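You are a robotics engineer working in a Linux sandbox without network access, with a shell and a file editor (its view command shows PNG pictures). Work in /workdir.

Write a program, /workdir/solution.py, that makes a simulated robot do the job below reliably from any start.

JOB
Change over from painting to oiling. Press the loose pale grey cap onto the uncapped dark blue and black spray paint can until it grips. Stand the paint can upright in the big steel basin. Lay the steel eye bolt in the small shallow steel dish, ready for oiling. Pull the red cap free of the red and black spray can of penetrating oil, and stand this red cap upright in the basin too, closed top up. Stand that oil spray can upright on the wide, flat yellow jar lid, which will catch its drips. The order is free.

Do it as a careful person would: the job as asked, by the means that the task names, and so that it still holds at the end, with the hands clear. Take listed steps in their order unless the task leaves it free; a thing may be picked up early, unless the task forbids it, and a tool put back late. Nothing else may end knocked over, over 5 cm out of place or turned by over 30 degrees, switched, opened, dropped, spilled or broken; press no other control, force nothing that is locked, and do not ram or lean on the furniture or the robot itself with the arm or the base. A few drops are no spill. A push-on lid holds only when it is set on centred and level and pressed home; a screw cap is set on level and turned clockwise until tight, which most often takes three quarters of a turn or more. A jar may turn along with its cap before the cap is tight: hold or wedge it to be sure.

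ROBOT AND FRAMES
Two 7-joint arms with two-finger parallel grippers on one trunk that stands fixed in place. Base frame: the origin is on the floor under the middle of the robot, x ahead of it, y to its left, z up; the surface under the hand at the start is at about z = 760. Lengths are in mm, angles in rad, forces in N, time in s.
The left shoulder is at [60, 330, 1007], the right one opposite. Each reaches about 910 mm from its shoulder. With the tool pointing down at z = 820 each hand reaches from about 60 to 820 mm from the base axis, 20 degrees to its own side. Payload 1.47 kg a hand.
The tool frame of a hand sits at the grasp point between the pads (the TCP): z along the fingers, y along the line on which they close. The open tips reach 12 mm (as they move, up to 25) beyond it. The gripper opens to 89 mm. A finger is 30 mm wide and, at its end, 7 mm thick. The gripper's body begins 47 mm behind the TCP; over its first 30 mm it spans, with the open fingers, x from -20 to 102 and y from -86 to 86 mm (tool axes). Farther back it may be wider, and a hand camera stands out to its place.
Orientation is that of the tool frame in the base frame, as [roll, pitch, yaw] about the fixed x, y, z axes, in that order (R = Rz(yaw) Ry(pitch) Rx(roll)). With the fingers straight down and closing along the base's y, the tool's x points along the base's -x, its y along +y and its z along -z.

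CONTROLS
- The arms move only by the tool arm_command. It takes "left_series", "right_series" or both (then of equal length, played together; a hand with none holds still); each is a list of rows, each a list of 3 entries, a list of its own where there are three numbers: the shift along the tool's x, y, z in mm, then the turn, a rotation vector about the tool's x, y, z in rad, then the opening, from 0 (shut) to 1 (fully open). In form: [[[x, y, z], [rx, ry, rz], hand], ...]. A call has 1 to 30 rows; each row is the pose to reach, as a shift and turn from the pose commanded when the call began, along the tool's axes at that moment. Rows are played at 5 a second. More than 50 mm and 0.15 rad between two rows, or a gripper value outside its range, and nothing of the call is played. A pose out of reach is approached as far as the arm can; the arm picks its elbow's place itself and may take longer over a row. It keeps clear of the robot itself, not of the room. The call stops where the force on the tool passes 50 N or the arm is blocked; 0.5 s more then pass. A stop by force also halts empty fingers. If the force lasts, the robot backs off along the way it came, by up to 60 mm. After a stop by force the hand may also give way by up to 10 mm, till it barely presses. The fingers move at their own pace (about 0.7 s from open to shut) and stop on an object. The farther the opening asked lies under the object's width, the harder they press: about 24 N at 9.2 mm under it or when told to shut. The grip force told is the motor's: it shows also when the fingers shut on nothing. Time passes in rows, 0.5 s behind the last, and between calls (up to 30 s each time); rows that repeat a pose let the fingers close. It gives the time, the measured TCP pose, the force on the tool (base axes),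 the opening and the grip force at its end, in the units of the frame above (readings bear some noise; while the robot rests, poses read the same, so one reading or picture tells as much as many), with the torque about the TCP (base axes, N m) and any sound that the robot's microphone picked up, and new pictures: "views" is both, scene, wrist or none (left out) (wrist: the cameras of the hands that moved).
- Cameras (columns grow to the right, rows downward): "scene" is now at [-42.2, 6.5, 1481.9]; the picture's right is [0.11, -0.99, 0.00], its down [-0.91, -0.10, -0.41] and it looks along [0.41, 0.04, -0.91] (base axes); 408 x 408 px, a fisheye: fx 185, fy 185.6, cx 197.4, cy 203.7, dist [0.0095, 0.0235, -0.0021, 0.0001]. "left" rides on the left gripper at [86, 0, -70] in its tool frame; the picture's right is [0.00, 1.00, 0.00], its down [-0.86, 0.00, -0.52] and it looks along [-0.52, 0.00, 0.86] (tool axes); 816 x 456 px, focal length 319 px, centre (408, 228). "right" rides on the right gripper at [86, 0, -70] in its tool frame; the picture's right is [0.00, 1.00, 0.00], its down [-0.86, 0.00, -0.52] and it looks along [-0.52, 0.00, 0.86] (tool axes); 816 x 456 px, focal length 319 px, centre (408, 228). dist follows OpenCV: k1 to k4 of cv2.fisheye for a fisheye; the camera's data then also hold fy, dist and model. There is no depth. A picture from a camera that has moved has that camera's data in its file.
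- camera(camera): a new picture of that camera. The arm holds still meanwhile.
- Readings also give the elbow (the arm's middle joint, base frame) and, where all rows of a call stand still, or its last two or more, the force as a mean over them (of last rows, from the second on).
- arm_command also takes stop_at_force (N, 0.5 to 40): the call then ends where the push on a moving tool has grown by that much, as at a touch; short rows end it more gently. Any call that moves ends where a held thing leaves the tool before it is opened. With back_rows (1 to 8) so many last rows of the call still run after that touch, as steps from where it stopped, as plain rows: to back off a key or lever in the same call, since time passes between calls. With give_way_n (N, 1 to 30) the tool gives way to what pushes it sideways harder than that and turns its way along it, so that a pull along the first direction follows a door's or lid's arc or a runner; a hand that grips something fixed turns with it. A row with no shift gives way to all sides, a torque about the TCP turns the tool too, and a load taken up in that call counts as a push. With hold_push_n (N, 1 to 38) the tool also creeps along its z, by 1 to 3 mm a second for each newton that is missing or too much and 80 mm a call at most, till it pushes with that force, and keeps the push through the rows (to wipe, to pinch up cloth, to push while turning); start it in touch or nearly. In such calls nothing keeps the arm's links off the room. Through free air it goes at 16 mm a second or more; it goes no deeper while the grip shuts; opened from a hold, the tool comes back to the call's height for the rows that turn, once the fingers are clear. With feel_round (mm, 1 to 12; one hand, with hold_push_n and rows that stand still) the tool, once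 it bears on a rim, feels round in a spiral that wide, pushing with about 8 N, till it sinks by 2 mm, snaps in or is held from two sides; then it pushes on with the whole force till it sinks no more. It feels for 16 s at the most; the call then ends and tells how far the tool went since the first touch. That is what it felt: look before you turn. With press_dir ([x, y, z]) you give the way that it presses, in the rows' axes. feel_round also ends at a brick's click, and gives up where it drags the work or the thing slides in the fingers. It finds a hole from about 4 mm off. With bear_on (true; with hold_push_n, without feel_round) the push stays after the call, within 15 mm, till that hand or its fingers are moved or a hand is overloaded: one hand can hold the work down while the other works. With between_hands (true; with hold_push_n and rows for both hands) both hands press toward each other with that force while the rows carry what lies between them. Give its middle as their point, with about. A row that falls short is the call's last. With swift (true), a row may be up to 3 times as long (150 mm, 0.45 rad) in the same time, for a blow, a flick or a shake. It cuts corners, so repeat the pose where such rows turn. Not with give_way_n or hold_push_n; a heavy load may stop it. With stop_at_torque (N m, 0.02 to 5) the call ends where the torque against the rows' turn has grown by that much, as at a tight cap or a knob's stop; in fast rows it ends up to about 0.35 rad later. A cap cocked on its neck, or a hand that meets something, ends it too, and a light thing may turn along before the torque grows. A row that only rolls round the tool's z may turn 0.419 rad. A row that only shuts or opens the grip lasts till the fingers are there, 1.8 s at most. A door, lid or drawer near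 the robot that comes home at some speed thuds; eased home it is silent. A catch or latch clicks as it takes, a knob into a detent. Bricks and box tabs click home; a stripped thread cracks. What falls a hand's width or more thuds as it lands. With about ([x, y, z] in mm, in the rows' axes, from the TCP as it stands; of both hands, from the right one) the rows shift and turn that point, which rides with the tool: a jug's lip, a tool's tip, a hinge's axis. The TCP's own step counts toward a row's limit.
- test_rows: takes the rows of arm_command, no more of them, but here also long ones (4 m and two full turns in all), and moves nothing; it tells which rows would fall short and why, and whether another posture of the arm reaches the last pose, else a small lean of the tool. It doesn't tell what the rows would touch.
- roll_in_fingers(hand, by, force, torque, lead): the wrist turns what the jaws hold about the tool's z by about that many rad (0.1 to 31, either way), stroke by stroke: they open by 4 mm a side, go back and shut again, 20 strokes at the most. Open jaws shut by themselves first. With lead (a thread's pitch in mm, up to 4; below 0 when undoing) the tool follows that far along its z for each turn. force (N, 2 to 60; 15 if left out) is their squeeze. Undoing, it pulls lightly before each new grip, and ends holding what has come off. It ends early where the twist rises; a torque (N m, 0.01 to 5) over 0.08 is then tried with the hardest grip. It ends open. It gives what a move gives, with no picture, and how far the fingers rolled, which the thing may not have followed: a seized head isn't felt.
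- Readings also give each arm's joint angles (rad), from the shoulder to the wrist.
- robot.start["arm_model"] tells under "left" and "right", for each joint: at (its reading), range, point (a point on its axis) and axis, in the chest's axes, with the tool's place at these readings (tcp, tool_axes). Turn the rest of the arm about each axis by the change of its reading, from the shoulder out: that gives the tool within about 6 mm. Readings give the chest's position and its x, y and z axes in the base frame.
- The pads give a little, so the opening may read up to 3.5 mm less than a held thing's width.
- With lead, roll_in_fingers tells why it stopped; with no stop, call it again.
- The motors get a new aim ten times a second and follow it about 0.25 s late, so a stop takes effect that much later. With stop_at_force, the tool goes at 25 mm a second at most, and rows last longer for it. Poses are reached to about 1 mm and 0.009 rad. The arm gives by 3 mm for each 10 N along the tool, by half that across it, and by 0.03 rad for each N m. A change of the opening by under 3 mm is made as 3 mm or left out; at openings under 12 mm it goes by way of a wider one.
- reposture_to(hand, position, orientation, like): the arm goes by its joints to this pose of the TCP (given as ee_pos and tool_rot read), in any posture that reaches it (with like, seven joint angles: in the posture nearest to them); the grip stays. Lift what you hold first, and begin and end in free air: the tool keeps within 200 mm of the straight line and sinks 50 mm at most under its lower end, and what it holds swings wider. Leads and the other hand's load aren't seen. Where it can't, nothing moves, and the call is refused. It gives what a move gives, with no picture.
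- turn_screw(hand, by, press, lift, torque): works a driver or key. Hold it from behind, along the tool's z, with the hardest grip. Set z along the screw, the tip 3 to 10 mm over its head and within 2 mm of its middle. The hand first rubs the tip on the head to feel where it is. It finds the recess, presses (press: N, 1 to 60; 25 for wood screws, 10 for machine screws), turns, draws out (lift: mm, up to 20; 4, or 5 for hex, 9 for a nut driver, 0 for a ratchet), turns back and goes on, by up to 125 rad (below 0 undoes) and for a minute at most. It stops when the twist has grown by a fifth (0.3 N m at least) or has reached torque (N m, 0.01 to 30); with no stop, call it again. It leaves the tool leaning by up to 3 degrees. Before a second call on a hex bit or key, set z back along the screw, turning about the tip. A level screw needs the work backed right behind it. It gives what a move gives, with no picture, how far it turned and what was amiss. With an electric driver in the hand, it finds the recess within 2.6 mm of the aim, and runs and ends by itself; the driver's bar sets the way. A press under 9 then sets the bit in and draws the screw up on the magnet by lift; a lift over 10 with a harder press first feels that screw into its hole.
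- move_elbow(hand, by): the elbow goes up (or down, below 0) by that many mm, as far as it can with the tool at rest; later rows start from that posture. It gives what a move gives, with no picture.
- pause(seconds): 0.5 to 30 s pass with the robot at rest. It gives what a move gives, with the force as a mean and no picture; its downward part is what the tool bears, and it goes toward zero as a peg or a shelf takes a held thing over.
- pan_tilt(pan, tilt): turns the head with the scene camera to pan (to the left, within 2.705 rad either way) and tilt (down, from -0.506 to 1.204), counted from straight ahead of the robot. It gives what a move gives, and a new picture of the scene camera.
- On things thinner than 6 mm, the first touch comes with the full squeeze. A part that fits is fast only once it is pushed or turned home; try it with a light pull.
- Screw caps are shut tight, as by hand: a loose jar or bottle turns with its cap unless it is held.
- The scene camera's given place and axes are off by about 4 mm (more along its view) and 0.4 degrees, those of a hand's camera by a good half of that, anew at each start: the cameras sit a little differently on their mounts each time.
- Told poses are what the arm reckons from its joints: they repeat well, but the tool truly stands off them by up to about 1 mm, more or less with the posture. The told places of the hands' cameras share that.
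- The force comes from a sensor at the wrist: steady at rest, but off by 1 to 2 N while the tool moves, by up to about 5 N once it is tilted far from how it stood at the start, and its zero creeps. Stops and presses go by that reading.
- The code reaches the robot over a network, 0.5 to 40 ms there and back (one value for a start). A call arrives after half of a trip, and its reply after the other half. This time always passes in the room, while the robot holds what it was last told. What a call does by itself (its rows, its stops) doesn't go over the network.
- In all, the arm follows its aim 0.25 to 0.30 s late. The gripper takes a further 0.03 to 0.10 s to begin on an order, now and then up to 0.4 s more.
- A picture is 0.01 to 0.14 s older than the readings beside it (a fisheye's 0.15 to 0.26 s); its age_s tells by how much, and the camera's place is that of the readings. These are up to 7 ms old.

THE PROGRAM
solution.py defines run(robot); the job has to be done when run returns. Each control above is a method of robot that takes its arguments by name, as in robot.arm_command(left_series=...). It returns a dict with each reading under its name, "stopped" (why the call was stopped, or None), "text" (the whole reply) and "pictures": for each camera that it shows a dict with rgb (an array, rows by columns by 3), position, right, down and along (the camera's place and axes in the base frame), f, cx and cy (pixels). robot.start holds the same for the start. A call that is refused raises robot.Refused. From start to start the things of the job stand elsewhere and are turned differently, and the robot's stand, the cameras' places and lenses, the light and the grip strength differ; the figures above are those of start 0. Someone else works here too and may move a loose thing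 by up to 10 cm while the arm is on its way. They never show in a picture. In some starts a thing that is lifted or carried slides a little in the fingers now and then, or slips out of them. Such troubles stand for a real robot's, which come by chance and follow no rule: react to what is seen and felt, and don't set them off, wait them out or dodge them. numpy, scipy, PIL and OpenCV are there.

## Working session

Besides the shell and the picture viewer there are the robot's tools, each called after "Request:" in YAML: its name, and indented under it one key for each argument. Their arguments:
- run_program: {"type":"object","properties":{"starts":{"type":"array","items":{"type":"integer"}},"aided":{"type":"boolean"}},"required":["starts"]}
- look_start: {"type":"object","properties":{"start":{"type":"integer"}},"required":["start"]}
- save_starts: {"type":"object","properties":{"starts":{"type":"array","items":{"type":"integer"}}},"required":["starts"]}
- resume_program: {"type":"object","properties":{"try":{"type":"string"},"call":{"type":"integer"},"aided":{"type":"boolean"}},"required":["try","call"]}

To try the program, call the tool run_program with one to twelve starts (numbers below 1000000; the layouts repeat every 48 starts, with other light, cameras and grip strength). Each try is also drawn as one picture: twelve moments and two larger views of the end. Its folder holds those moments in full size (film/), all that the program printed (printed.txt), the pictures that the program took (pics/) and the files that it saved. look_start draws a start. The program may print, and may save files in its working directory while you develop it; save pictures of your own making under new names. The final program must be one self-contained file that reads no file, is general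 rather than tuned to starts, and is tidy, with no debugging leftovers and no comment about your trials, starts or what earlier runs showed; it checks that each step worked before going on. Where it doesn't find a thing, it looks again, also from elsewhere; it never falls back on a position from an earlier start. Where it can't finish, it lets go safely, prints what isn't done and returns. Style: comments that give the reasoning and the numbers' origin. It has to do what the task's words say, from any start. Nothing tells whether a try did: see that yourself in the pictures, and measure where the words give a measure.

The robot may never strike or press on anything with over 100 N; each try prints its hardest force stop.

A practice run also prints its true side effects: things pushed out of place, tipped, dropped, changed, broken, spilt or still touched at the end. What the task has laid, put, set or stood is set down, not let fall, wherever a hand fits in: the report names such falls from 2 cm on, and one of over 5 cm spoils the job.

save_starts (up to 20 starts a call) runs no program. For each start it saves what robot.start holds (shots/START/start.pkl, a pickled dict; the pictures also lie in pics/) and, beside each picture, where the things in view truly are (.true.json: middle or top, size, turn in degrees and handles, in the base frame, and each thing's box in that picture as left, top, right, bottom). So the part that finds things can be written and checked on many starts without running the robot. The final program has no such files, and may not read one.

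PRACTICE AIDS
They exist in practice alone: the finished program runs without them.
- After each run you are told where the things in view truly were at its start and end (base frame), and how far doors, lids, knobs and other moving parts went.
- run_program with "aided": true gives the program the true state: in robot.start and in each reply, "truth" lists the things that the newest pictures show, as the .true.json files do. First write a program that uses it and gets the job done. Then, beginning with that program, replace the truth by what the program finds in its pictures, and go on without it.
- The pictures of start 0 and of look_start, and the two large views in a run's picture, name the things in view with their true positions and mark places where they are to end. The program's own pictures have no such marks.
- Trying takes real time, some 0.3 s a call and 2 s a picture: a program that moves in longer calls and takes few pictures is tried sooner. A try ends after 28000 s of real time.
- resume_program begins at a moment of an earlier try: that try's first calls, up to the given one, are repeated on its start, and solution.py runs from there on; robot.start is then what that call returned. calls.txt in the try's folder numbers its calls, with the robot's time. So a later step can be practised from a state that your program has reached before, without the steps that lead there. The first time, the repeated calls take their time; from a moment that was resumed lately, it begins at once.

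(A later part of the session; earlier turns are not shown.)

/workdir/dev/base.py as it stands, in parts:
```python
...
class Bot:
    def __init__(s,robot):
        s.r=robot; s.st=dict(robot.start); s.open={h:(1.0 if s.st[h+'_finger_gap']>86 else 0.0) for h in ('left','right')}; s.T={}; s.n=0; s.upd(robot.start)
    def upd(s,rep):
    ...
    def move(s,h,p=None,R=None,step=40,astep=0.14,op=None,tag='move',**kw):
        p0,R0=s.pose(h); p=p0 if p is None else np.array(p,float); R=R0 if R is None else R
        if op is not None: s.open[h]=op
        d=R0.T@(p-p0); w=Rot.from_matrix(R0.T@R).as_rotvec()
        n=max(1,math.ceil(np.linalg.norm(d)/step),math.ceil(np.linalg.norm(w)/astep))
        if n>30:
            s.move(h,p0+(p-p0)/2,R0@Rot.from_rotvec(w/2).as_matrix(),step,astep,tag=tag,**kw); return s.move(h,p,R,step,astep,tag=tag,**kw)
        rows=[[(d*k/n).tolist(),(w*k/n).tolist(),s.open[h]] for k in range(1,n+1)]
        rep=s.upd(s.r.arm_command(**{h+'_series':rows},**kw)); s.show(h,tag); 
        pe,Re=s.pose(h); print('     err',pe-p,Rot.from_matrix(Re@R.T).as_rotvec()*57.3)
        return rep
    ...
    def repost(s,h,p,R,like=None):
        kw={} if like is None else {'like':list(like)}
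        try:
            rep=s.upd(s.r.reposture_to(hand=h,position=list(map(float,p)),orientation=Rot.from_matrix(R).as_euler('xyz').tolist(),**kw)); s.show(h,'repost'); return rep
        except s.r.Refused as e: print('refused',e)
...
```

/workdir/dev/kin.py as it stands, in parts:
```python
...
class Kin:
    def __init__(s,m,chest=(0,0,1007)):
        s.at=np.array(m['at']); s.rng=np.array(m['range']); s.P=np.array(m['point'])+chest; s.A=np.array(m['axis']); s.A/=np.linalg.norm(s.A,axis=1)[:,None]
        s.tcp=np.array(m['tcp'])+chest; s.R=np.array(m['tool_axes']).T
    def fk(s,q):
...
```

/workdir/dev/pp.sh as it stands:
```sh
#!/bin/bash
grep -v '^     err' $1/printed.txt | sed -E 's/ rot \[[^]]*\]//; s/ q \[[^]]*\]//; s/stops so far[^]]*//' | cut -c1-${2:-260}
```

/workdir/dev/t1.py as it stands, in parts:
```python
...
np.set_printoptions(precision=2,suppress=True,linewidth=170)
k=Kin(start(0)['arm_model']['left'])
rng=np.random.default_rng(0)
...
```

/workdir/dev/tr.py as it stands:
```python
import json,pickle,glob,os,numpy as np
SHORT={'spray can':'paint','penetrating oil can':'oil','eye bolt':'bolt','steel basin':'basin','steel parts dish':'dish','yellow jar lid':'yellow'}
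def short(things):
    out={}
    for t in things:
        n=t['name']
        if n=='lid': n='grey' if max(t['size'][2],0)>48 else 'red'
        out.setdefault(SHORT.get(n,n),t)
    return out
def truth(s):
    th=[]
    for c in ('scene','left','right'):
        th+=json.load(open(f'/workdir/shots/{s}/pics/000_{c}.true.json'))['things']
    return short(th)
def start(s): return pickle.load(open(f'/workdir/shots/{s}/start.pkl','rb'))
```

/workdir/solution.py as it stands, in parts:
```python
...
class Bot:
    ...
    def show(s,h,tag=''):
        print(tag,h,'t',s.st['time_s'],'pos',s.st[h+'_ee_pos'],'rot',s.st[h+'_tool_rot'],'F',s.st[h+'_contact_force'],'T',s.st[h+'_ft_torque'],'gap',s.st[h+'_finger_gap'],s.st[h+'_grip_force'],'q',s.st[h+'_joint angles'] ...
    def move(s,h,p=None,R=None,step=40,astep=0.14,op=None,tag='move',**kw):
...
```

```bash
cd /workdir; dev/pp.sh runs/008_start24 120 | grep -E 'touch|refus'; cat > dev/cam.py <<'E'
import numpy as np, cv2, pickle, glob
from scipy.spatial.transform import Rotation as Rot
def proj(P,X):
    d=np.asarray(X,float)-P['position']; z=d@P['along']
    return np.stack([P['cx']+P['f']*(d@P['right'])/z,P['cy']+P['f']*(d@P['down'])/z],-1)
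def back(P,u,v,z):
    r=P['along']+P['right']*(u-P['cx'])/P['f']+P['down']*(v-P['cy'])/P['f']
    return P['position']+r*(z-P['position'][2])/r[2]
def load(pat): return pickle.load(open(sorted(glob.glob(pat))[0],'rb'))
def pose(st,h): return np.array(st[h+'_ee_pos'],float),Rot.from_euler('xyz',st[h+'_tool_rot']).as_matrix()
E
cd dev; cat > t2.py <<'E'
from cam import *
ims=[]
for pat,plane in (('p01*','xz'),('p07*','xz'),('p02*','yz'),('p03*','yz'),('p04*','yz'),('p06*','yz')):
    d=load('../runs/008_start24/'+pat+'.pkl'); P=d['pic']; p,R=pose(d['st'],'left')
    a,z=np.meshgrid(np.arange(-130,150,.5),np.arange(-230,40,.5))
    X=p+a[...,None]*R[:,0 if plane=='xz' else 1]+z[...,None]*R[:,2]
    uv=proj(P,X).astype(np.float32)
    im=cv2.remap(P['rgb'][...,::-1],uv[...,0],uv[...,1],cv2.INTER_LINEAR)
    im=(255*(im/255.)**0.6).astype(np.uint8)
    for g in range(-120,150,20):
        cv2.line(im,((g+130)*2,0),((g+130)*2,600),(0,200,0) if g else (0,0,255),1); cv2.putText(im,str(g),((g+130)*2,10),0,.35,(0,255,255))
    for g in range(-220,40,20):
        cv2.line(im,(0,(g+230)*2),(600,(g+230)*2),(0,200,0) if g else (0,0,255),1); cv2.putText(im,str(g),(0,(g+230)*2),0,.35,(0,255,255))
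    print(pat,R.T@(P['position']-p))
    ims.append(im)
cv2.imwrite('m1.png',np.vstack([np.hstack(ims[:3]),np.hstack(ims[3:])]))
E
python3 t2.py
```

```text
touch89 left t 36.4 pos [470.0, 230.1, 772.3] F [0.1, 0.0, 0.7] T [0.0, 0.05, -0.01] gap 88.8 0.0 stop stopped in row 14
touch66 left t 40.8 pos [470.0, 229.7, 779.6] F [0.0, 0.1, 0.3] T [0.0, 0.01, -0.01] gap 65.9 0.0 stop stopped in row 10
touch45 left t 45.4 pos [470.2, 230.2, 783.6] F [0.3, -0.1, 0.3] T [0.02, 0.07, -0.01] gap 44.8 0.1 stop stopped in row 
touch25 left t 49.8 pos [470.4, 230.1, 784.9] F [0.1, -0.3, 0.3] T [0.02, 0.03, 0.01] gap 24.8 0.1 stop stopped in row 7
touch8 left t 54.2 pos [469.9, 229.7, 785.0] F [0.3, -0.1, -0.1] T [0.01, 0.04, 0.01] gap 7.7 0.0 stop stopped in row 7 
p01* [  -1.63818758  304.32692223 -107.77912947]
p07* [  -1.9383927   385.62727859 -155.2610854 ]
p02* [-304.0852969     1.0414584  -107.50533741]
p03* [-304.18599839    0.43304237 -107.50772465]
p04* [-304.18599839    0.43304237 -107.50772465]
p06* [ 3.04013356e+02 -1.26219573e-01 -1.06192246e+02]
```

View /workdir/dev/m1.png

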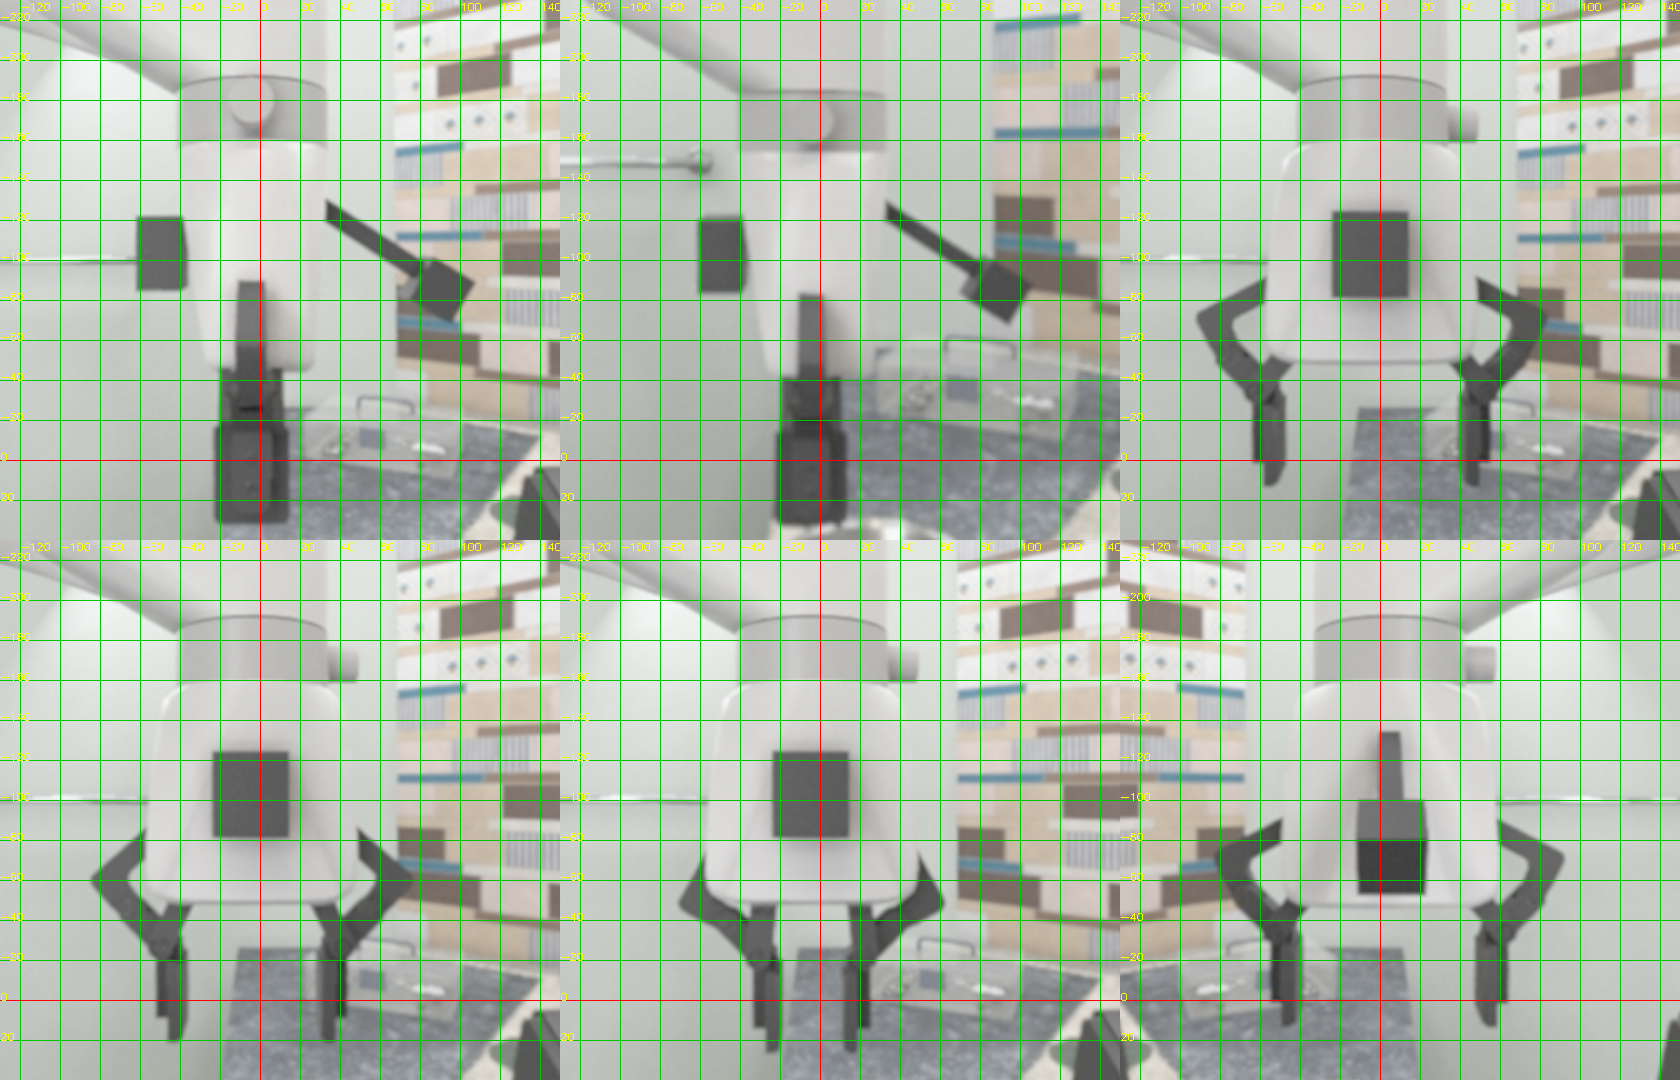

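```bash
cd /workdir/dev; cat > t3.py <<'E'
from cam import *
ims=[]
def grid(im,x0,y0,s,step,flip=False):
    H,W=im.shape[:2]
    for g in range(-200,300,step):
        x=int((g-x0)*s); y=int((y0-g)*s)
        if 0<=x<W: cv2.line(im,(x,0),(x,8),(0,255,0),1); cv2.line(im,(x,H-8),(x,H),(0,255,0),1); cv2.putText(im,str(g),(x,18),0,.3,(0,255,255))
        if 0<=y<H: cv2.line(im,(0,y),(W,y),(0,160,0),1); cv2.putText(im,str(g),(0,y),0,.35,(0,255,255))
    return im
def view(pat,n,mode):
    d=load(pat); P=d['pic']; c=np.array(d['T'][n]['centre']); c[2]=760
    e=P['position']-c; e[2]=0; e/=np.linalg.norm(e); t=np.array([-e[1],e[0],0])
    a,h=np.meshgrid(np.arange(-45,45,.3),np.arange(210,-10,-.3))
    dep=np.sqrt(np.maximum(33**2-a**2,0)) if mode else 0*a
    X=c+a[...,None]*t+h[...,None]*np.array([0,0,1.])+dep[...,None]*e
    uv=proj(P,X).astype(np.float32)
    print(pat,n,P['position']-c)
    return grid(cv2.remap(P['rgb'][...,::-1],uv[...,0],uv[...,1],cv2.INTER_CUBIC),-45,210,1/.3,10)
import os
for a in (('../runs/006_start1/*left_side*','paint',1),('../runs/006_start1/*left_side*','paint',0),('../runs/006_start1/*left_side*','oil',1),('../runs/006_start1/*left_off*','oil',1),('../runs/006_start1/*left_off*','oil',0),('../runs/007_start5/p12*','paint',1)):
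    ims.append(view(*a))
top=np.hstack(ims); ims=[]
def tv(pat,n,z,R,s):
    d=load(pat); P=d['pic']; c=np.array(d['T'][n]['centre']); c[2]=760+z
    a,h=np.meshgrid(np.linspace(-R,R,450),np.linspace(R,-R,450))
    X=c+a[...,None]*np.array([0,-1.,0])+h[...,None]*np.array([1,0,0.])
    uv=proj(P,X).astype(np.float32); print(pat,n,P['position']-c)
    return grid(cv2.remap(P['rgb'][...,::-1],uv[...,0],uv[...,1],cv2.INTER_CUBIC),-R,R,450/2/R,s)
r='../runs/005_start0/'
row1=np.hstack([tv(r+'p14*','basin',75,125,10),tv(r+'p14*','basin',4,125,10),tv(r+'p12*','dish',42,85,10),tv(r+'p12*','dish',2,85,10)])
row2=np.hstack([tv(r+'p13*','yellow',16,65,10),tv(r+'p06*','bolt',4,50,5),tv(r+'p08*','paint',147,40,5),tv(r+'p08*','paint',166,40,5)])
cv2.imwrite('m1.png',np.vstack([top,row1,row2]))
E
ls ../runs/007_start5/*.pkl | tail -4; python3 t3.py
```

```text
../runs/007_start5/p12_left_watch.pkl
../runs/007_start5/p13_right_lifted.pkl
../runs/007_start5/p14_left_watch.pkl
../runs/007_start5/p15_right_done.pkl
../runs/006_start1/*left_side* paint [-182.   250.9  197.1]
../runs/006_start1/*left_side* paint [-182.   250.9  197.1]
../runs/006_start1/*left_side* oil [-27.  163.9 197.1]
../runs/006_start1/*left_off* oil [ -9.9  57.9 178.1]
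../runs/006_start1/*left_off* oil [ -9.9  57.9 178.1]
../runs/007_start5/p12* paint [-71.7 243.1 301.6]
../runs/005_start0/p14* basin [ 30.8  -0.4 178.8]
../runs/005_start0/p14* basin [ 30.8  -0.4 249.8]
../runs/005_start0/p12* dish [ 89.  -23.7 168.4]
../runs/005_start0/p12* dish [ 89.  -23.7 208.4]
../runs/005_start0/p13* yellow [ 52.3   9.4 206.8]
../runs/005_start0/p06* bolt [  8.6 105.4 306.8]
../runs/005_start0/p08* paint [-20.8   8.4 186.9]
../runs/005_start0/p08* paint [-20.8   8.4 167.9]
```

View /workdir/dev/m1.png

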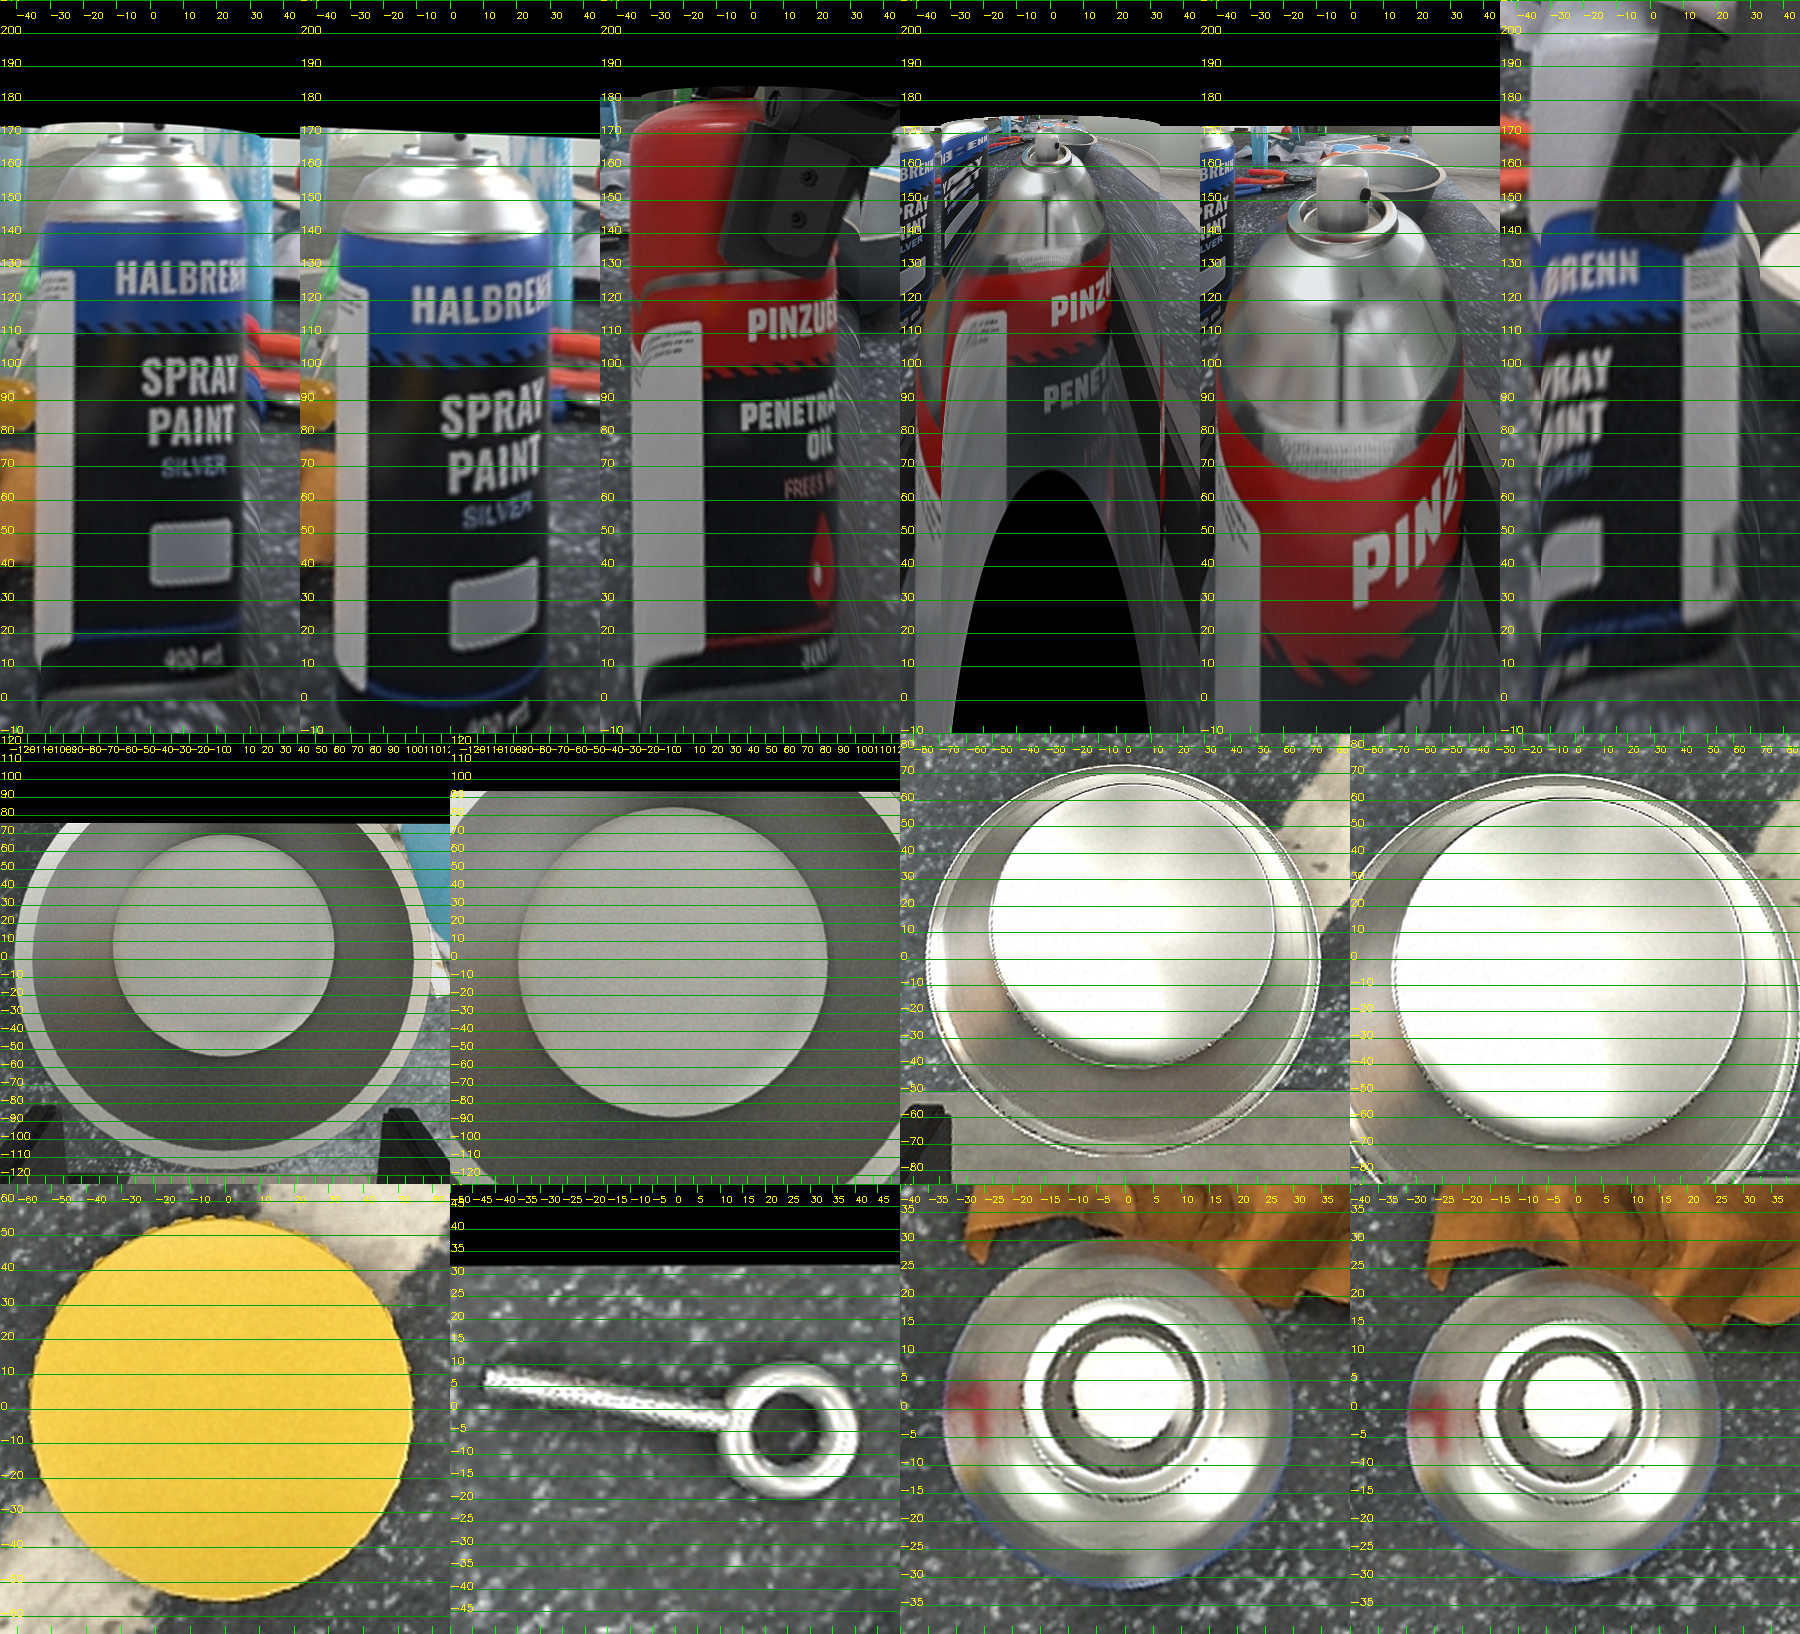

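```bash
mkdir -p /workdir/src; cd /workdir/src; cat > 1_things.py <<'E'
"""Change over from painting to oiling.

The program keeps a model of where the things of the job are, found by fitting
their known shapes to the pictures of the two hand cameras.  A loop picks the
first part of the job that the model shows as not done, plans it against that
model, and looks again before each grasp and after each release.  So a thing
that was moved, or that slipped from the fingers, is simply found and taken anew.

Lengths are in mm and angles in rad, in the base frame unless said otherwise.
"""
import math
from collections import Counter, namedtuple

import cv2
import numpy as np
from scipy.spatial import ConvexHull, cKDTree
from scipy.spatial.transform import Rotation

BENCH = 760.0  # height of the work surface, from the job's description
UP = np.array([0.0, 0.0, 1.0])
DEG = math.pi / 180


class Trouble(Exception):
    """A step did not go as planned; the job goes on after a fresh look."""


def bearing(vector):
    vector = np.asarray(vector)
    return np.arctan2(vector[..., 1], vector[..., 0])


def level(angle):
    """The level unit vector(s) with this bearing."""
    return np.stack([np.cos(angle), np.sin(angle), np.zeros_like(angle)], -1)


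def wrap(angle):
    return (angle + np.pi) % (2 * np.pi) - np.pi


def apart(a, b):
    """Distance as seen from above."""
    return np.linalg.norm((np.asarray(a)[..., :2] - np.asarray(b)[..., :2]), axis=-1)


def unit(vector):
    return vector / (np.linalg.norm(vector, axis=-1, keepdims=True) + 1e-9)


def square_to(axis):
    """Two unit vectors square to each axis and to each other; the first is level."""
    first = unit(np.cross(axis, UP + [1e-5, 0, 0]))
    return first, np.cross(axis, first)


# ---------------------------------------------------------------------------
# The things.  All sizes were measured on the objects themselves.
# ---------------------------------------------------------------------------

# radius, length: the cylinder that holds the shape.  grip: where along the axis
# the TCP goes.  walls: for a vessel, (inner radius, height) of its stepped inside.
Shape = namedtuple("Shape", "radius length grip walls", defaults=(None, None))
SHAPES = {
    # A bare can is held 39 under its nozzle: the palm, 47 behind the TCP, stays
    # off the nozzle and the pads still reach the cylinder below the dome.
    "paint can": Shape(33, 179, 140),
    "oil can": Shape(33, 162, 123),
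    # A cap is held so high that the tips, up to 25 under the TCP, end above its rim.
    "capped paint can": Shape(33, 199, 179),
    "capped oil can": Shape(33, 176, 159),
    "grey cap": Shape(33, 51, 31),
    "red cap": Shape(33, 46, 29),
    # The bolt's foot is the middle of its eye; it is held on the shank beside the eye.
    "eye bolt": Shape(16, 69, 36),
    "yellow lid": Shape(56, 16),
    "basin": Shape(116, 75, walls=((0, 5), (85, 25), (91, 50), (98, 75))),
    "dish": Shape(75, 42, walls=((0, 3), (65, 42))),
}
CAP_OF = {"paint can": "grey cap", "oil can": "red cap"}
BOLT_RADIUS = 4.0  # of the wire of eye and shank


class Thing:
    """A shape somewhere: the middle of its foot and the unit axis from foot to top."""

    def __init__(self, kind, foot, axis=UP):
        self.kind = kind
        self.shape = SHAPES[kind]
        self.foot = np.array(foot, float)
        self.axis = np.array(axis, float)

    def at(self, height):
        return self.foot + height * self.axis

    @property
    def middle(self):
        return self.at(self.shape.length / 2)

    @property
    def upright(self):
        return self.axis[2] > math.cos(12 * DEG)

    def into_tool(self, pose):
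        turn = rotation(pose)
        return Thing(self.kind, (self.foot - pose[:3]) @ turn, self.axis @ turn)

    def out_of_tool(self, pose):
        turn = rotation(pose)
        return Thing(self.kind, pose[:3] + turn @ self.foot, turn @ self.axis)

    def points(self):
        """Points on its surface, close enough together to test for collisions."""
        heights = np.linspace(0, self.shape.length, 2 + int(self.shape.length / 30))
        first, second = square_to(self.axis)
        if self.kind == "eye bolt":
            heights[0] = -self.shape.radius
        radius = BOLT_RADIUS if self.kind == "eye bolt" else self.shape.radius
        angles = np.arange(12)[:, None] * 30 * DEG
        ring = radius * (np.cos(angles) * first + np.sin(angles) * second)
        return (self.foot + heights[:, None, None] * self.axis + ring).reshape(-1, 3)

    def prisms(self, points):
        """The thing as upright prisms: for each, the points' level distance and its top."""
        radius, length, _, walls = self.shape
        if walls:
            out = apart(points, self.foot)
            return [(np.maximum(inner - out, out - radius), self.foot[2] + top)
                    for inner, top in walls]
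        if abs(self.axis[2]) > 0.97:
            return [(apart(points, self.middle) - radius,
                     max(self.foot[2], self.at(length)[2]))]
        way = level(bearing(self.axis))
        offset = points - self.middle
        half = np.ptp(self.points() @ way) / 2 + (radius / 2 if self.kind == "eye bolt" else 0)
        beside = np.maximum(abs(offset @ way) - half, abs(offset @ np.cross(UP, way)) - radius)
        return [(beside, self.points()[:, 2].max())]


def clearance(points, things):
    """The least distance between the points (last axis but one) and any of the things."""
    least = np.full(points.shape[:-1], 1e3)
    for thing in things:
        for beside, top in thing.prisms(points):
            gap = np.hypot(np.maximum(beside, 0), np.maximum(points[..., 2] - top, 0))
            least = np.minimum(least, gap)
    return least.min(-1)


def lift_needed(points, things, margin):
    """How far the points must rise to pass over the bench and the things by the margin."""
    floor = np.full(points.shape[:-1], BENCH)
    for thing in things:
        for beside, top in thing.prisms(points):
            floor = np.where(beside < margin, np.maximum(floor, top), floor)
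    return (floor + margin - points[..., 2]).max(-1)


E
cat > 2_arm.py <<'E'
# ---------------------------------------------------------------------------
# The arms.  A pose is [x, y, z, tilt, lean, heading]: at zero angles the fingers
# point down with the camera on the +x side; heading turns the hand about the
# vertical, lean swings the fingers toward the camera's side, tilt swings them
# sideways.  Without tilt the fingers close along a level line.
# ---------------------------------------------------------------------------

FULL_OPENING = 89.0
FULL_SQUEEZE = 12.0  # asked this far under a thing's width, the grip is at its hardest
TRAVEL_HEIGHT = BENCH + 250  # the tips pass 25 over the tallest thing, the capped paint can


def rotation(pose):
    pose = np.asarray(pose, float)
    angles = np.stack([np.pi + pose[..., 3], -pose[..., 4], pose[..., 5]], -1)
    turns = Rotation.from_euler("xyz", angles.reshape(-1, 3)).as_matrix()
    return turns.reshape(pose.shape[:-1] + (3, 3))


def placed(points, poses):
    """Points of the tool frame in the base frame, for each pose."""
    poses = np.asarray(poses)
    return poses[..., None, :3] + points @ np.swapaxes(rotation(poses), -1, -2)


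def shifted(poses, by):
    poses = np.array(poses, float)
    poses[..., :3] += by
    return poses


def backed(poses, distance):
    """The poses drawn back along the fingers."""
    return shifted(poses, -distance * rotation(poses)[..., 2])


def between(waypoints, step, turn=0.13):
    """Poses along the waypoints, at most a step and a turn apart, without the first."""
    poses = []
    for a, b in zip(waypoints[:-1], waypoints[1:]):
        count = max(np.linalg.norm(b[:3] - a[:3]) / step, abs(b[3:] - a[3:]).sum() / turn)
        poses += list(np.linspace(a, b, math.ceil(count) + 1)[1:])
    return np.array(poses or [waypoints[-1]])


def tip_reach(gap):
    """How far the tips stand beyond the TCP (measured by touching the bench)."""
    return np.interp(gap, [25, 45, 66, 89], [25.0, 23.6, 19.6, 12.3])


def box(xs, ys, zs):
    return np.stack(np.meshgrid(xs, ys, zs), -1).reshape(-1, 3).astype(float)


def hand_points(gap):
    """The hand's outline in the tool frame, measured with the other hand's camera."""
    tip, half = tip_reach(gap), gap / 2
    knuckle = np.interp(gap, [30, 66, 89], [66, 80, 86]), np.interp(gap, [30, 89], [-48, -70])
    side = np.vstack([
        box([-15, 15], [half, half + 7], [tip]),
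        box([-15, 15], [half + 13], [tip - 12, tip - 30, tip - 48]),
        box([0], [knuckle[0]], [knuckle[1]]),
        box([0], [(knuckle[0] + half + 13) / 2], [(knuckle[1] + tip - 48) / 2]),
        box([-25, 25], [17, 52], [-47]),
        box([-36, 36], [20, 48], [-85, -120, -150]),
        box([-58], [18], [-84, -122]),
        box([-33, 33], [22], [-185]),
        box([0], [45], [-185]),
        np.array([[98, 14, -69], [111, 14, -87], [75, 14, -83], [88, 14, -101], [60, 5, -111]]),
    ])
    return np.vstack([side, side * [1, -1, 1]])


class Chain:
    """One arm's kinematics, from the model that the robot gives; works on many poses at once."""

    LIMIT_MARGIN = 0.12  # kept from each joint's stops
    LEAST_BEND = 0.8  # the elbow is straight at 0.4, where the arm no longer follows well

    def __init__(self, start, side):
        model, chest = start["arm_model"][side], np.array(start["chest position"])
        self.at = np.array(model["at"])
        self.points, self.axes = np.array(model["point"]) + chest, unit(np.array(model["axis"]))
        self.tcp, self.tool = np.array(model["tcp"]) + chest, np.array(model["tool_axes"]).T
        self.low, self.high = np.array(model["range"]).T + [[self.LIMIT_MARGIN], [-self.LIMIT_MARGIN]]
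        self.low[3] = self.LEAST_BEND
        self.shoulder = self.points[0]
        self.sense = self.axes[0, 2]  # the two arms count their rolling joints opposite ways

    def forward(self, joints):
        turn, shift = np.tile(np.eye(3), (len(joints), 1, 1)), np.zeros((len(joints), 3))
        points, axes = [], []
        for point, axis, angle in zip(self.points, self.axes, (joints - self.at).T):
            points.append(turn @ point + shift)
            axes.append(turn @ axis)
            turn = turn @ Rotation.from_rotvec(angle[:, None] * axis).as_matrix()
            shift = points[-1] - turn @ point
        return turn @ self.tcp + shift, turn @ self.tool, np.stack(points, 1), np.stack(axes, 1)

    def outward(self, places):
        return bearing(np.asarray(places)[..., :3] - self.shoulder)

    def solve(self, poses, wrist_up=False):
        """Joint angles for the poses, elbow up, and whether each pose is reached.

        With wrist_up the forearm is rolled so that the wrist rides above a level hand.
        """
        poses = np.atleast_2d(poses)
        outward = self.outward(poses)
        joints = np.tile([0, 0.3, 0, 1.9, 0, 0, 0], (len(poses), 1))
        joints[:, 0] = self.sense * outward
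        joints[:, 5] = 0.9 - poses[:, 4] * np.cos(poses[:, 5] - outward)
        joints[:, 6] = self.sense * (outward - poses[:, 5])
        if wrist_up:
            joints[:, [1, 4, 5, 6]] = 0.6, 1.7, 1.3, -2.6
        joints = np.clip(joints, self.low, self.high)
        wanted = rotation(poses)
        for _ in range(30):  # damped least squares; 300 mm count as much as one radian
            tcp, tool, points, axes = self.forward(joints)
            twist = Rotation.from_matrix(wanted @ np.swapaxes(tool, 1, 2)).as_rotvec()
            error = np.hstack([(poses[:, :3] - tcp) / 300, twist])
            reached = np.linalg.norm(error, axis=1) < 0.004
            if reached.all():
                break
            rates = np.concatenate([np.cross(axes, tcp[:, None] - points) / 300, axes], 2)
            normal = np.swapaxes(rates, 1, 2) @ rates + 0.003 * np.eye(6)
            step = (rates @ np.linalg.solve(normal, error[..., None]))[..., 0]
            step /= np.maximum(1, abs(step).max(1, keepdims=True) / 0.35)
            joints = np.clip(joints + step, self.low, self.high)
        return joints, reached

    def wrist_points(self, joints):
        """The underside of the wrist and the forearm, which are about 50 in radius."""
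        points = self.forward(joints)[2]
        elbow, wrist, flange = points[:, 3], points[:, 4], points[:, 6]
        spine = np.stack([wrist + (flange - wrist) / 2, wrist, wrist + (elbow - wrist) / 4], 1)
        skin = 50 * unit(np.vstack([box([-1, 0, 1], [-1, 0, 1], [-1]), box([-1, 1], [-1, 1], [0])]))
        return (spine[:, :, None] + skin).reshape(len(joints), -1, 3)


class Arm:
    """One arm: moves it by absolute poses and keeps track of what it holds."""

    def __init__(self, robot, side, readings):
        self.robot, self.side, self.readings = robot, side, readings
        self.chain = Chain(robot.start, side)
        self.pose = np.zeros(6)  # the commanded pose, from which a call's rows count
        self.pose = self.measured()
        self.opening = FULL_OPENING
        self.load = None  # the held Thing, in the tool frame
        # Parked well to its own side, over the tallest thing, with a view of the bench.
        self.home = np.array([470, math.copysign(380, self.chain.shoulder[1]), BENCH + 380, 0, 30 * DEG, 0])
        self.parked = False

    def read(self, name):
        return np.array(self.readings[f"{self.side}_{name}"], float)

    @property
    def gap(self):
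        return float(self.read("finger_gap"))

    def measured(self):
        roll, pitch, yaw = self.read("tool_rot")
        heading = self.pose[5] + wrap(yaw - self.pose[5])
        return np.r_[self.read("ee_pos"), wrap(roll - np.pi), -pitch, heading]

    def call(self, control, **arguments):
        try:
            reply = getattr(self.robot, control)(**arguments)
        except self.robot.Refused as refusal:
            raise Trouble(f"the {self.side} arm refused {control}: {refusal}") from None
        self.readings.update(reply)
        return reply

    def play(self, poses, **options):
        """Runs through the poses, one a row.  Returns the last reply."""
        heard = ""
        for first in range(0, len(poses), 22):  # 22 rows turn by less than half a turn
            rows = poses[first:first + 22]
            base = rotation(self.pose)
            shifts = (rows[:, :3] - self.pose[:3]) @ base
            turns = Rotation.from_matrix(base.T @ rotation(rows)).as_rotvec()
            series = [[shift.tolist(), turn.tolist(), self.opening / FULL_OPENING]
                      for shift, turn in zip(shifts, turns)]
            reply = self.call("arm_command", **{f"{self.side}_series": series}, **options)
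            self.parked = False
            heard += reply["text"]
            self.pose = self.measured() if reply["stopped"] else rows[-1].copy()
            if self.load and self.gap < self.opening + 3:
                kind, self.load = self.load.kind, None
                raise Dropped(kind, self.pose)
            if reply["stopped"]:
                break
        return Outcome(reply["stopped"], heard)

    def move(self, *waypoints, within=3.0):
        """Moves through free air, more slowly with a load, and checks that it got there."""
        for _ in range(3):
            outcome = self.play(between([self.pose, *waypoints], 18 if self.load else 40))
            if outcome.stopped:
                raise Trouble(f"the {self.side} arm was stopped: {outcome.stopped}")
            miss = self.measured() - self.pose
            if np.linalg.norm(miss[:3]) < within and abs(miss[3:]).max() < 0.025:
                return
            self.pose, waypoints = self.measured(), waypoints[-1:]
        if np.linalg.norm(miss[:3]) > 4 or abs(miss[3:]).max() > 0.04:
            raise Trouble(f"the {self.side} arm fell short of its aim")

    def feel(self, pose, force, step=2.0):
        """Creeps toward the pose; tells whether a touch of this force ended the way."""
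        return bool(self.play(between([self.pose, pose], step), stop_at_force=force).stopped)

    def set_opening(self, opening):
        self.opening = float(np.clip(opening, 0, FULL_OPENING))
        self.play(self.pose[None])

    def reposture(self, pose, wrist_up=False):
        """Goes to a pose in free air by the joints, into a known posture."""
        joints, _ = self.chain.solve(pose, wrist_up)
        reply = self.call("reposture_to", hand=self.side, position=pose[:3].tolist(),
                          orientation=[wrap(np.pi + pose[3]), -pose[4], wrap(pose[5])],
                          like=joints[0].tolist())
        self.pose = pose.copy()
        self.parked = False
        if reply["stopped"] or np.linalg.norm(self.measured()[:3] - pose[:3]) > 5:
            self.pose = self.measured()
            raise Trouble(f"the {self.side} arm did not reach its posture")

    def points(self):
        """The hand and its load, in the tool frame."""
        hand = hand_points(self.gap)
        return np.vstack([hand, self.load.points()]) if self.load else hand


Outcome = namedtuple("Outcome", "stopped text")


class Dropped(Trouble):
    def __init__(self, kind, pose):
        super().__init__(f"the {kind} slipped from the fingers")
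        self.kind, self.pose = kind, pose


E
```

```text
(no output)
```

```bash
cd /workdir/src; cat > 4_plan.py <<'E'
# ---------------------------------------------------------------------------
# Planning: grasps, places to set down, and ways between them
# ---------------------------------------------------------------------------

HEADINGS = np.arange(-180, 180, 15) * DEG
LEANS = np.array([20, 10, 30, 0, 40, 50, -20]) * DEG  # best first: 20 gives view and reach
STAND_OFF = 85.0  # from this far back the camera has the thing in the middle of its picture
LEAST_ROOM = 5.0  # twice the error of a place seen from close by
GOOD_ROOM = 25.0
CARRY_MARGIN = 16.0  # also covers a load that has slid down a little
ROOM_COST = 0.08  # per mm under GOOD_ROOM, against 1 for each radian of wrist turn

# A place for a load: its foot, the angle of its axis from the vertical, and an extra cost.
Spot = namedtuple("Spot", "foot slope cost", defaults=(0.0, 0.0))


def grasp_opening(thing):
    """The bolt is taken with narrow jaws, as the tips then no longer advance while shutting."""
    return 26.0 if thing.kind == "eye bolt" else FULL_OPENING


def held_width(thing):
    return 2 * (BOLT_RADIUS if thing.kind == "eye bolt" else thing.shape.radius)


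def grasps(thing):
    """Groups of grasp poses, the best group first; in a group the thing sits alike in the hand."""
    place = thing.at(thing.shape.grip)
    if thing.kind != "eye bolt":
        return [np.array([[*place, 0, lean, heading] for heading in HEADINGS]) for lean in LEANS]
    # A small lean or tilt only serves to reach a far bolt; the tips must still get low enough.
    groups = []
    for tilt, lean in np.array([(0, 0), (0, 12), (0, -12), (8, 0), (-8, 0),
                                (8, 12), (-8, 12), (8, -12), (-8, -12)]) * DEG:
        for heading in bearing(thing.axis), bearing(-thing.axis):
            pose = np.array([0, 0, 0, tilt, lean, heading])
            tips = placed(hand_points(grasp_opening(thing)), pose)
            pose[:3] = place - tip_reach(0) * rotation(pose)[:, 2]
            pose[2] = place[2] - BOLT_RADIUS + 1 - tips[:, 2].min()
            groups.append(pose[None])
    return groups


def unwound(arm, poses):
    """The poses with headings within half a turn of outward, as the wrist can take them."""
    poses = np.array(poses)
    outward = arm.chain.outward(poses)
    poses[..., 5] = outward + wrap(poses[..., 5] - outward)
    return poses


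def room(arm, poses, points, things, wrist_up=False):
    """The clearance of hand and wrist at each pose; below zero where it cannot be taken."""
    flat = poses.reshape(-1, 6)
    joints, reached = arm.chain.solve(flat, wrist_up)
    hand, wrist = placed(points, flat), arm.chain.wrist_points(joints)
    reached &= (hand[..., 2].min(1) > BENCH - 3) & (wrist[..., 2].min(1) > BENCH + 30)
    least = np.minimum(clearance(hand, things), clearance(wrist, things))
    return np.where(reached, least, -1).reshape(poses.shape[:-1])


def price(arm, poses, rooms):
    twist = abs(poses[:, 5] - arm.chain.outward(poses))
    cost = twist + ROOM_COST * np.maximum(0, GOOD_ROOM - rooms)
    return np.where(rooms >= LEAST_ROOM, cost, np.inf)


def raised(arm, pose):
    """A pose over this one at which the hand clears everything, drawn in as far as reach needs."""
    hanging = pose[2] - placed(arm.points(), pose)[:, 2].min()
    high = shifted(pose, UP * max(0, TRAVEL_HEIGHT - 25 + hanging - pose[2]))
    tries = shifted(np.tile(high, (12, 1)), np.arange(12)[:, None] * -20 * level(arm.chain.outward(pose)))
    return tries[np.argmax(arm.chain.solve(tries)[1])]


def grasp_rooms(arm, poses, opening, things):
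    """The clearance at the grasps, on the way in along the fingers, and above that."""
    off = backed(poses, STAND_OFF)
    way = np.stack([poses, backed(poses, STAND_OFF / 2), off], 1)
    points = hand_points(opening)
    over = clearance(placed(points, shifted(off, 60 * UP)), things)
    return np.minimum(room(arm, way, points, things).min(1), over)


def best_placement(arm, load, spots, things, near=None):
    """The cheapest pose that sets the load on one of the spots, and its cost."""
    poses, extra = [], []
    headings = HEADINGS if near is None else np.r_[near[5], HEADINGS]
    for spot in spots:
        lean = math.atan2(load.axis[0], -load.axis[2]) - spot.slope
        for heading in headings:
            pose = np.array([0, 0, 0, 0, wrap(lean), heading])
            if load.kind == "eye bolt":
                pose[3:5] = (arm.pose if near is None else near)[3:5]
                held = load.out_of_tool(pose)
                pose[:3] = spot.foot - held.at((held.shape.length - held.shape.radius) / 2)
            else:
                pose[:3] = spot.foot - load.out_of_tool(pose).foot
            poses.append(pose)
            extra.append(spot.cost)
    poses = unwound(arm, np.reshape(poses, (-1, 6)))
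    if not len(poses):
        return None, np.inf
    points = hand_points(grasp_opening(load))
    body = placed(load.points(), poses)
    over = shifted(poses, np.maximum(0, lift_needed(body, things, CARRY_MARGIN))[:, None] * UP)
    way = np.stack([poses, over, backed(poses, STAND_OFF)], 1)
    rooms = room(arm, way, points, things).min(1)
    # What the load stands on is not in its way, so only things reaching above its foot count.
    body[..., 2] = np.maximum(body[..., 2], body[..., 2].min(1, keepdims=True) + 12)
    fits = clearance(body, [thing for thing in things if CAP_OF.get(thing.kind) != load.kind])
    costs = price(arm, poses, np.minimum(rooms, np.where(fits > 8, 1e3, fits))) + extra
    if near is not None:
        costs += 0.6 * abs(poses[:, 5] - near[5]) + apart(poses, near) / 150
    return poses[np.argmin(costs)], costs.min()


Pick = namedtuple("Pick", "cost arm group index")


def best_pick(arms, thing, spots, things):
    """The best grasp from which the same hand can also set the thing on one of the spots."""
    best = Pick(np.inf, None, None, None)
    for group, candidates in enumerate(grasps(thing)):
        if best.cost < 1 + 0.3 * group:
            break
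        for arm in arms:
            poses = unwound(arm, candidates)
            costs = price(arm, poses, grasp_rooms(arm, poses, grasp_opening(thing), things))
            index = np.argmin(costs)
            cost = costs[index] + 0.3 * group + apart(thing.foot, arm.chain.shoulder) / 1000
            if cost < best.cost:
                load = thing.into_tool(poses[index])
                cost += best_placement(arm, load, spots, things, poses[index])[1]
                best = min(best, Pick(cost, arm, group, index), key=lambda pick: pick.cost)
    return best if best.arm else None


def carry_path(arm, end, things):
    """A way for the load to the end's place that stays as low as it can.

    A low load does little harm should it slip, so a way round a tall thing is
    preferred to one over it.  The way ends above the end, or at it if that is high enough.
    """
    start, points = arm.pose, arm.points()
    aside = np.cross(UP, level(bearing(end[:3] - start[:3])))
    vias = [start + (end - start) / 2]
    if apart(start, end) > 60:
        vias += [shifted(start + (end - start) * part, aside * swerve)
                 for swerve in (70, -70, 140, -140, 220, -220) for part in (0.25, 0.5, 0.75)]
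    ways = []
    for via in vias:
        poses = np.vstack([start, between([start, via, end], 15)])
        along = np.r_[0, np.cumsum(apart(poses[1:], poses[:-1]))]
        cloud = placed(points, poses)
        floor = poses[:, 2] + lift_needed(cloud, [], CARRY_MARGIN)
        need = poses[:, 2] + lift_needed(cloud, things, CARRY_MARGIN)
        need[-1] = max(need[-1], end[2])
        # Rise in good time: flat for a step either side of an obstacle, then down at two in one.
        fall = 2 * np.maximum(0, abs(along[:, None] - along) - 16)
        poses[:, 2] = (need - fall).max(1)
        ways.append((along[-1] + np.trapezoid(poses[:, 2] - floor, along) / 25, poses))
    for _, poses in sorted(ways, key=lambda way: way[0]):
        if arm.chain.solve(poses)[1].all() and poses[:, 0].min() > min(start[0], end[0]) - 50:
            return poses
    raise Trouble(f"no way to carry the {arm.load.kind}")


SideHold = namedtuple("SideHold", "cost hold pull")
HOLD_HEIGHT = 85.0  # the pads lie on the can's body, well under the other hand's tips
HOLD_LEAN = 78 * DEG  # any steeper and the holding hand's camera would hang over the cap
PULL = 50.0  # the cap's rim, 130 up the can, must rise over the nozzle at 162


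def hold_pose(can, heading):
    """The TCP stops 4 short of the axis, which keeps the palm well off the can."""
    return backed([*can.at(HOLD_HEIGHT), 0, HOLD_LEAN, heading], 4)


def plan_uncapping(left, right, can, things):
    """Poses at which the left hand holds the can from the side and the right pulls its cap."""
    holds = np.array([hold_pose(can, heading) for heading in np.arange(-105, -44, 10) * DEG])
    off = backed(holds, STAND_OFF + 25)
    high = off.copy()
    high[:, 2] = left.home[2]
    way = np.stack([holds, off, (off + high) / 2, high], 1)
    hold_rooms = room(left, way, hand_points(FULL_OPENING), things, wrist_up=True).min(1)
    best = SideHold(np.inf, None, None)
    for hold, hold_room in zip(holds, hold_rooms):
        if hold_room < GOOD_ROOM:
            continue
        # Facing the holding hand, the pulling hand has its fingers to either side of it.
        pulls = unwound(right, [[*can.at(can.shape.grip), 0, lean * DEG, hold[5] + np.pi + turn * DEG]
                                for lean in (10, 20, 30) for turn in (-40, -20, 0)])
        holder = cKDTree(placed(hand_points(FULL_OPENING), hold))
        rooms = np.minimum(grasp_rooms(right, pulls, FULL_OPENING, things),
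                           room(right, shifted(pulls, PULL * UP), hand_points(FULL_OPENING), things))
        hands_apart = holder.query(placed(hand_points(FULL_OPENING), pulls))[0].min(1)
        costs = price(right, pulls, np.where(hands_apart > GOOD_ROOM, rooms, -1))
        costs += abs(hold[5] + 75 * DEG) + abs(wrap(pulls[:, 5] - hold[5] - np.pi)) * 1.5
        best = min(best, SideHold(costs.min(), hold, pulls[np.argmin(costs)]), key=lambda plan: plan.cost)
    return best if best.hold is not None else None


E
cat > 5_job.py <<'E'
# ---------------------------------------------------------------------------
# The job
# ---------------------------------------------------------------------------

SEAT = 147.5  # height of the grey cap's rim on the paint can
BASIN_SPREAD = 42.0  # cap and can stand this far off the middle: 18 apart, 10 from the wall
TRIES = 5  # failures of one part of the job before it is given up


class Changed(Trouble):
    """Something is not where the plan had it; this is no failure, the plan is made anew."""


class Job:
    def __init__(self, robot):
        readings = dict(robot.start)
        self.left, self.right = self.arms = [Arm(robot, side, readings) for side in ("left", "right")]
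        self.scene = Scene(robot, self.arms)
        self.things = self.scene.things
        self.cap_grips = False

    # -- moving about and looking ------------------------------------------

    def others(self, *names):
        return [thing for name, thing in self.things.items() if name not in names]

    def travel(self, arm, pose):
        """Takes an empty hand up over everything, across, and down to the pose."""
        self.park(self.right if arm is self.left else self.left)
        arm.move(raised(arm, arm.pose), raised(arm, pose), pose)

    def park(self, arm):
        if not arm.parked:
            arm.opening = FULL_OPENING
            high = raised(arm, arm.pose)
            arm.move(high, raised(arm, np.r_[high[:2], arm.home[2:5], high[5]]))
            arm.reposture(arm.home)
            arm.parked = True

    def look(self, arm, need=()):
        """Takes a picture; the plan is void if a thing has moved or a needed one is not seen."""
        before = dict(self.things)
        seen = self.scene.look(arm)
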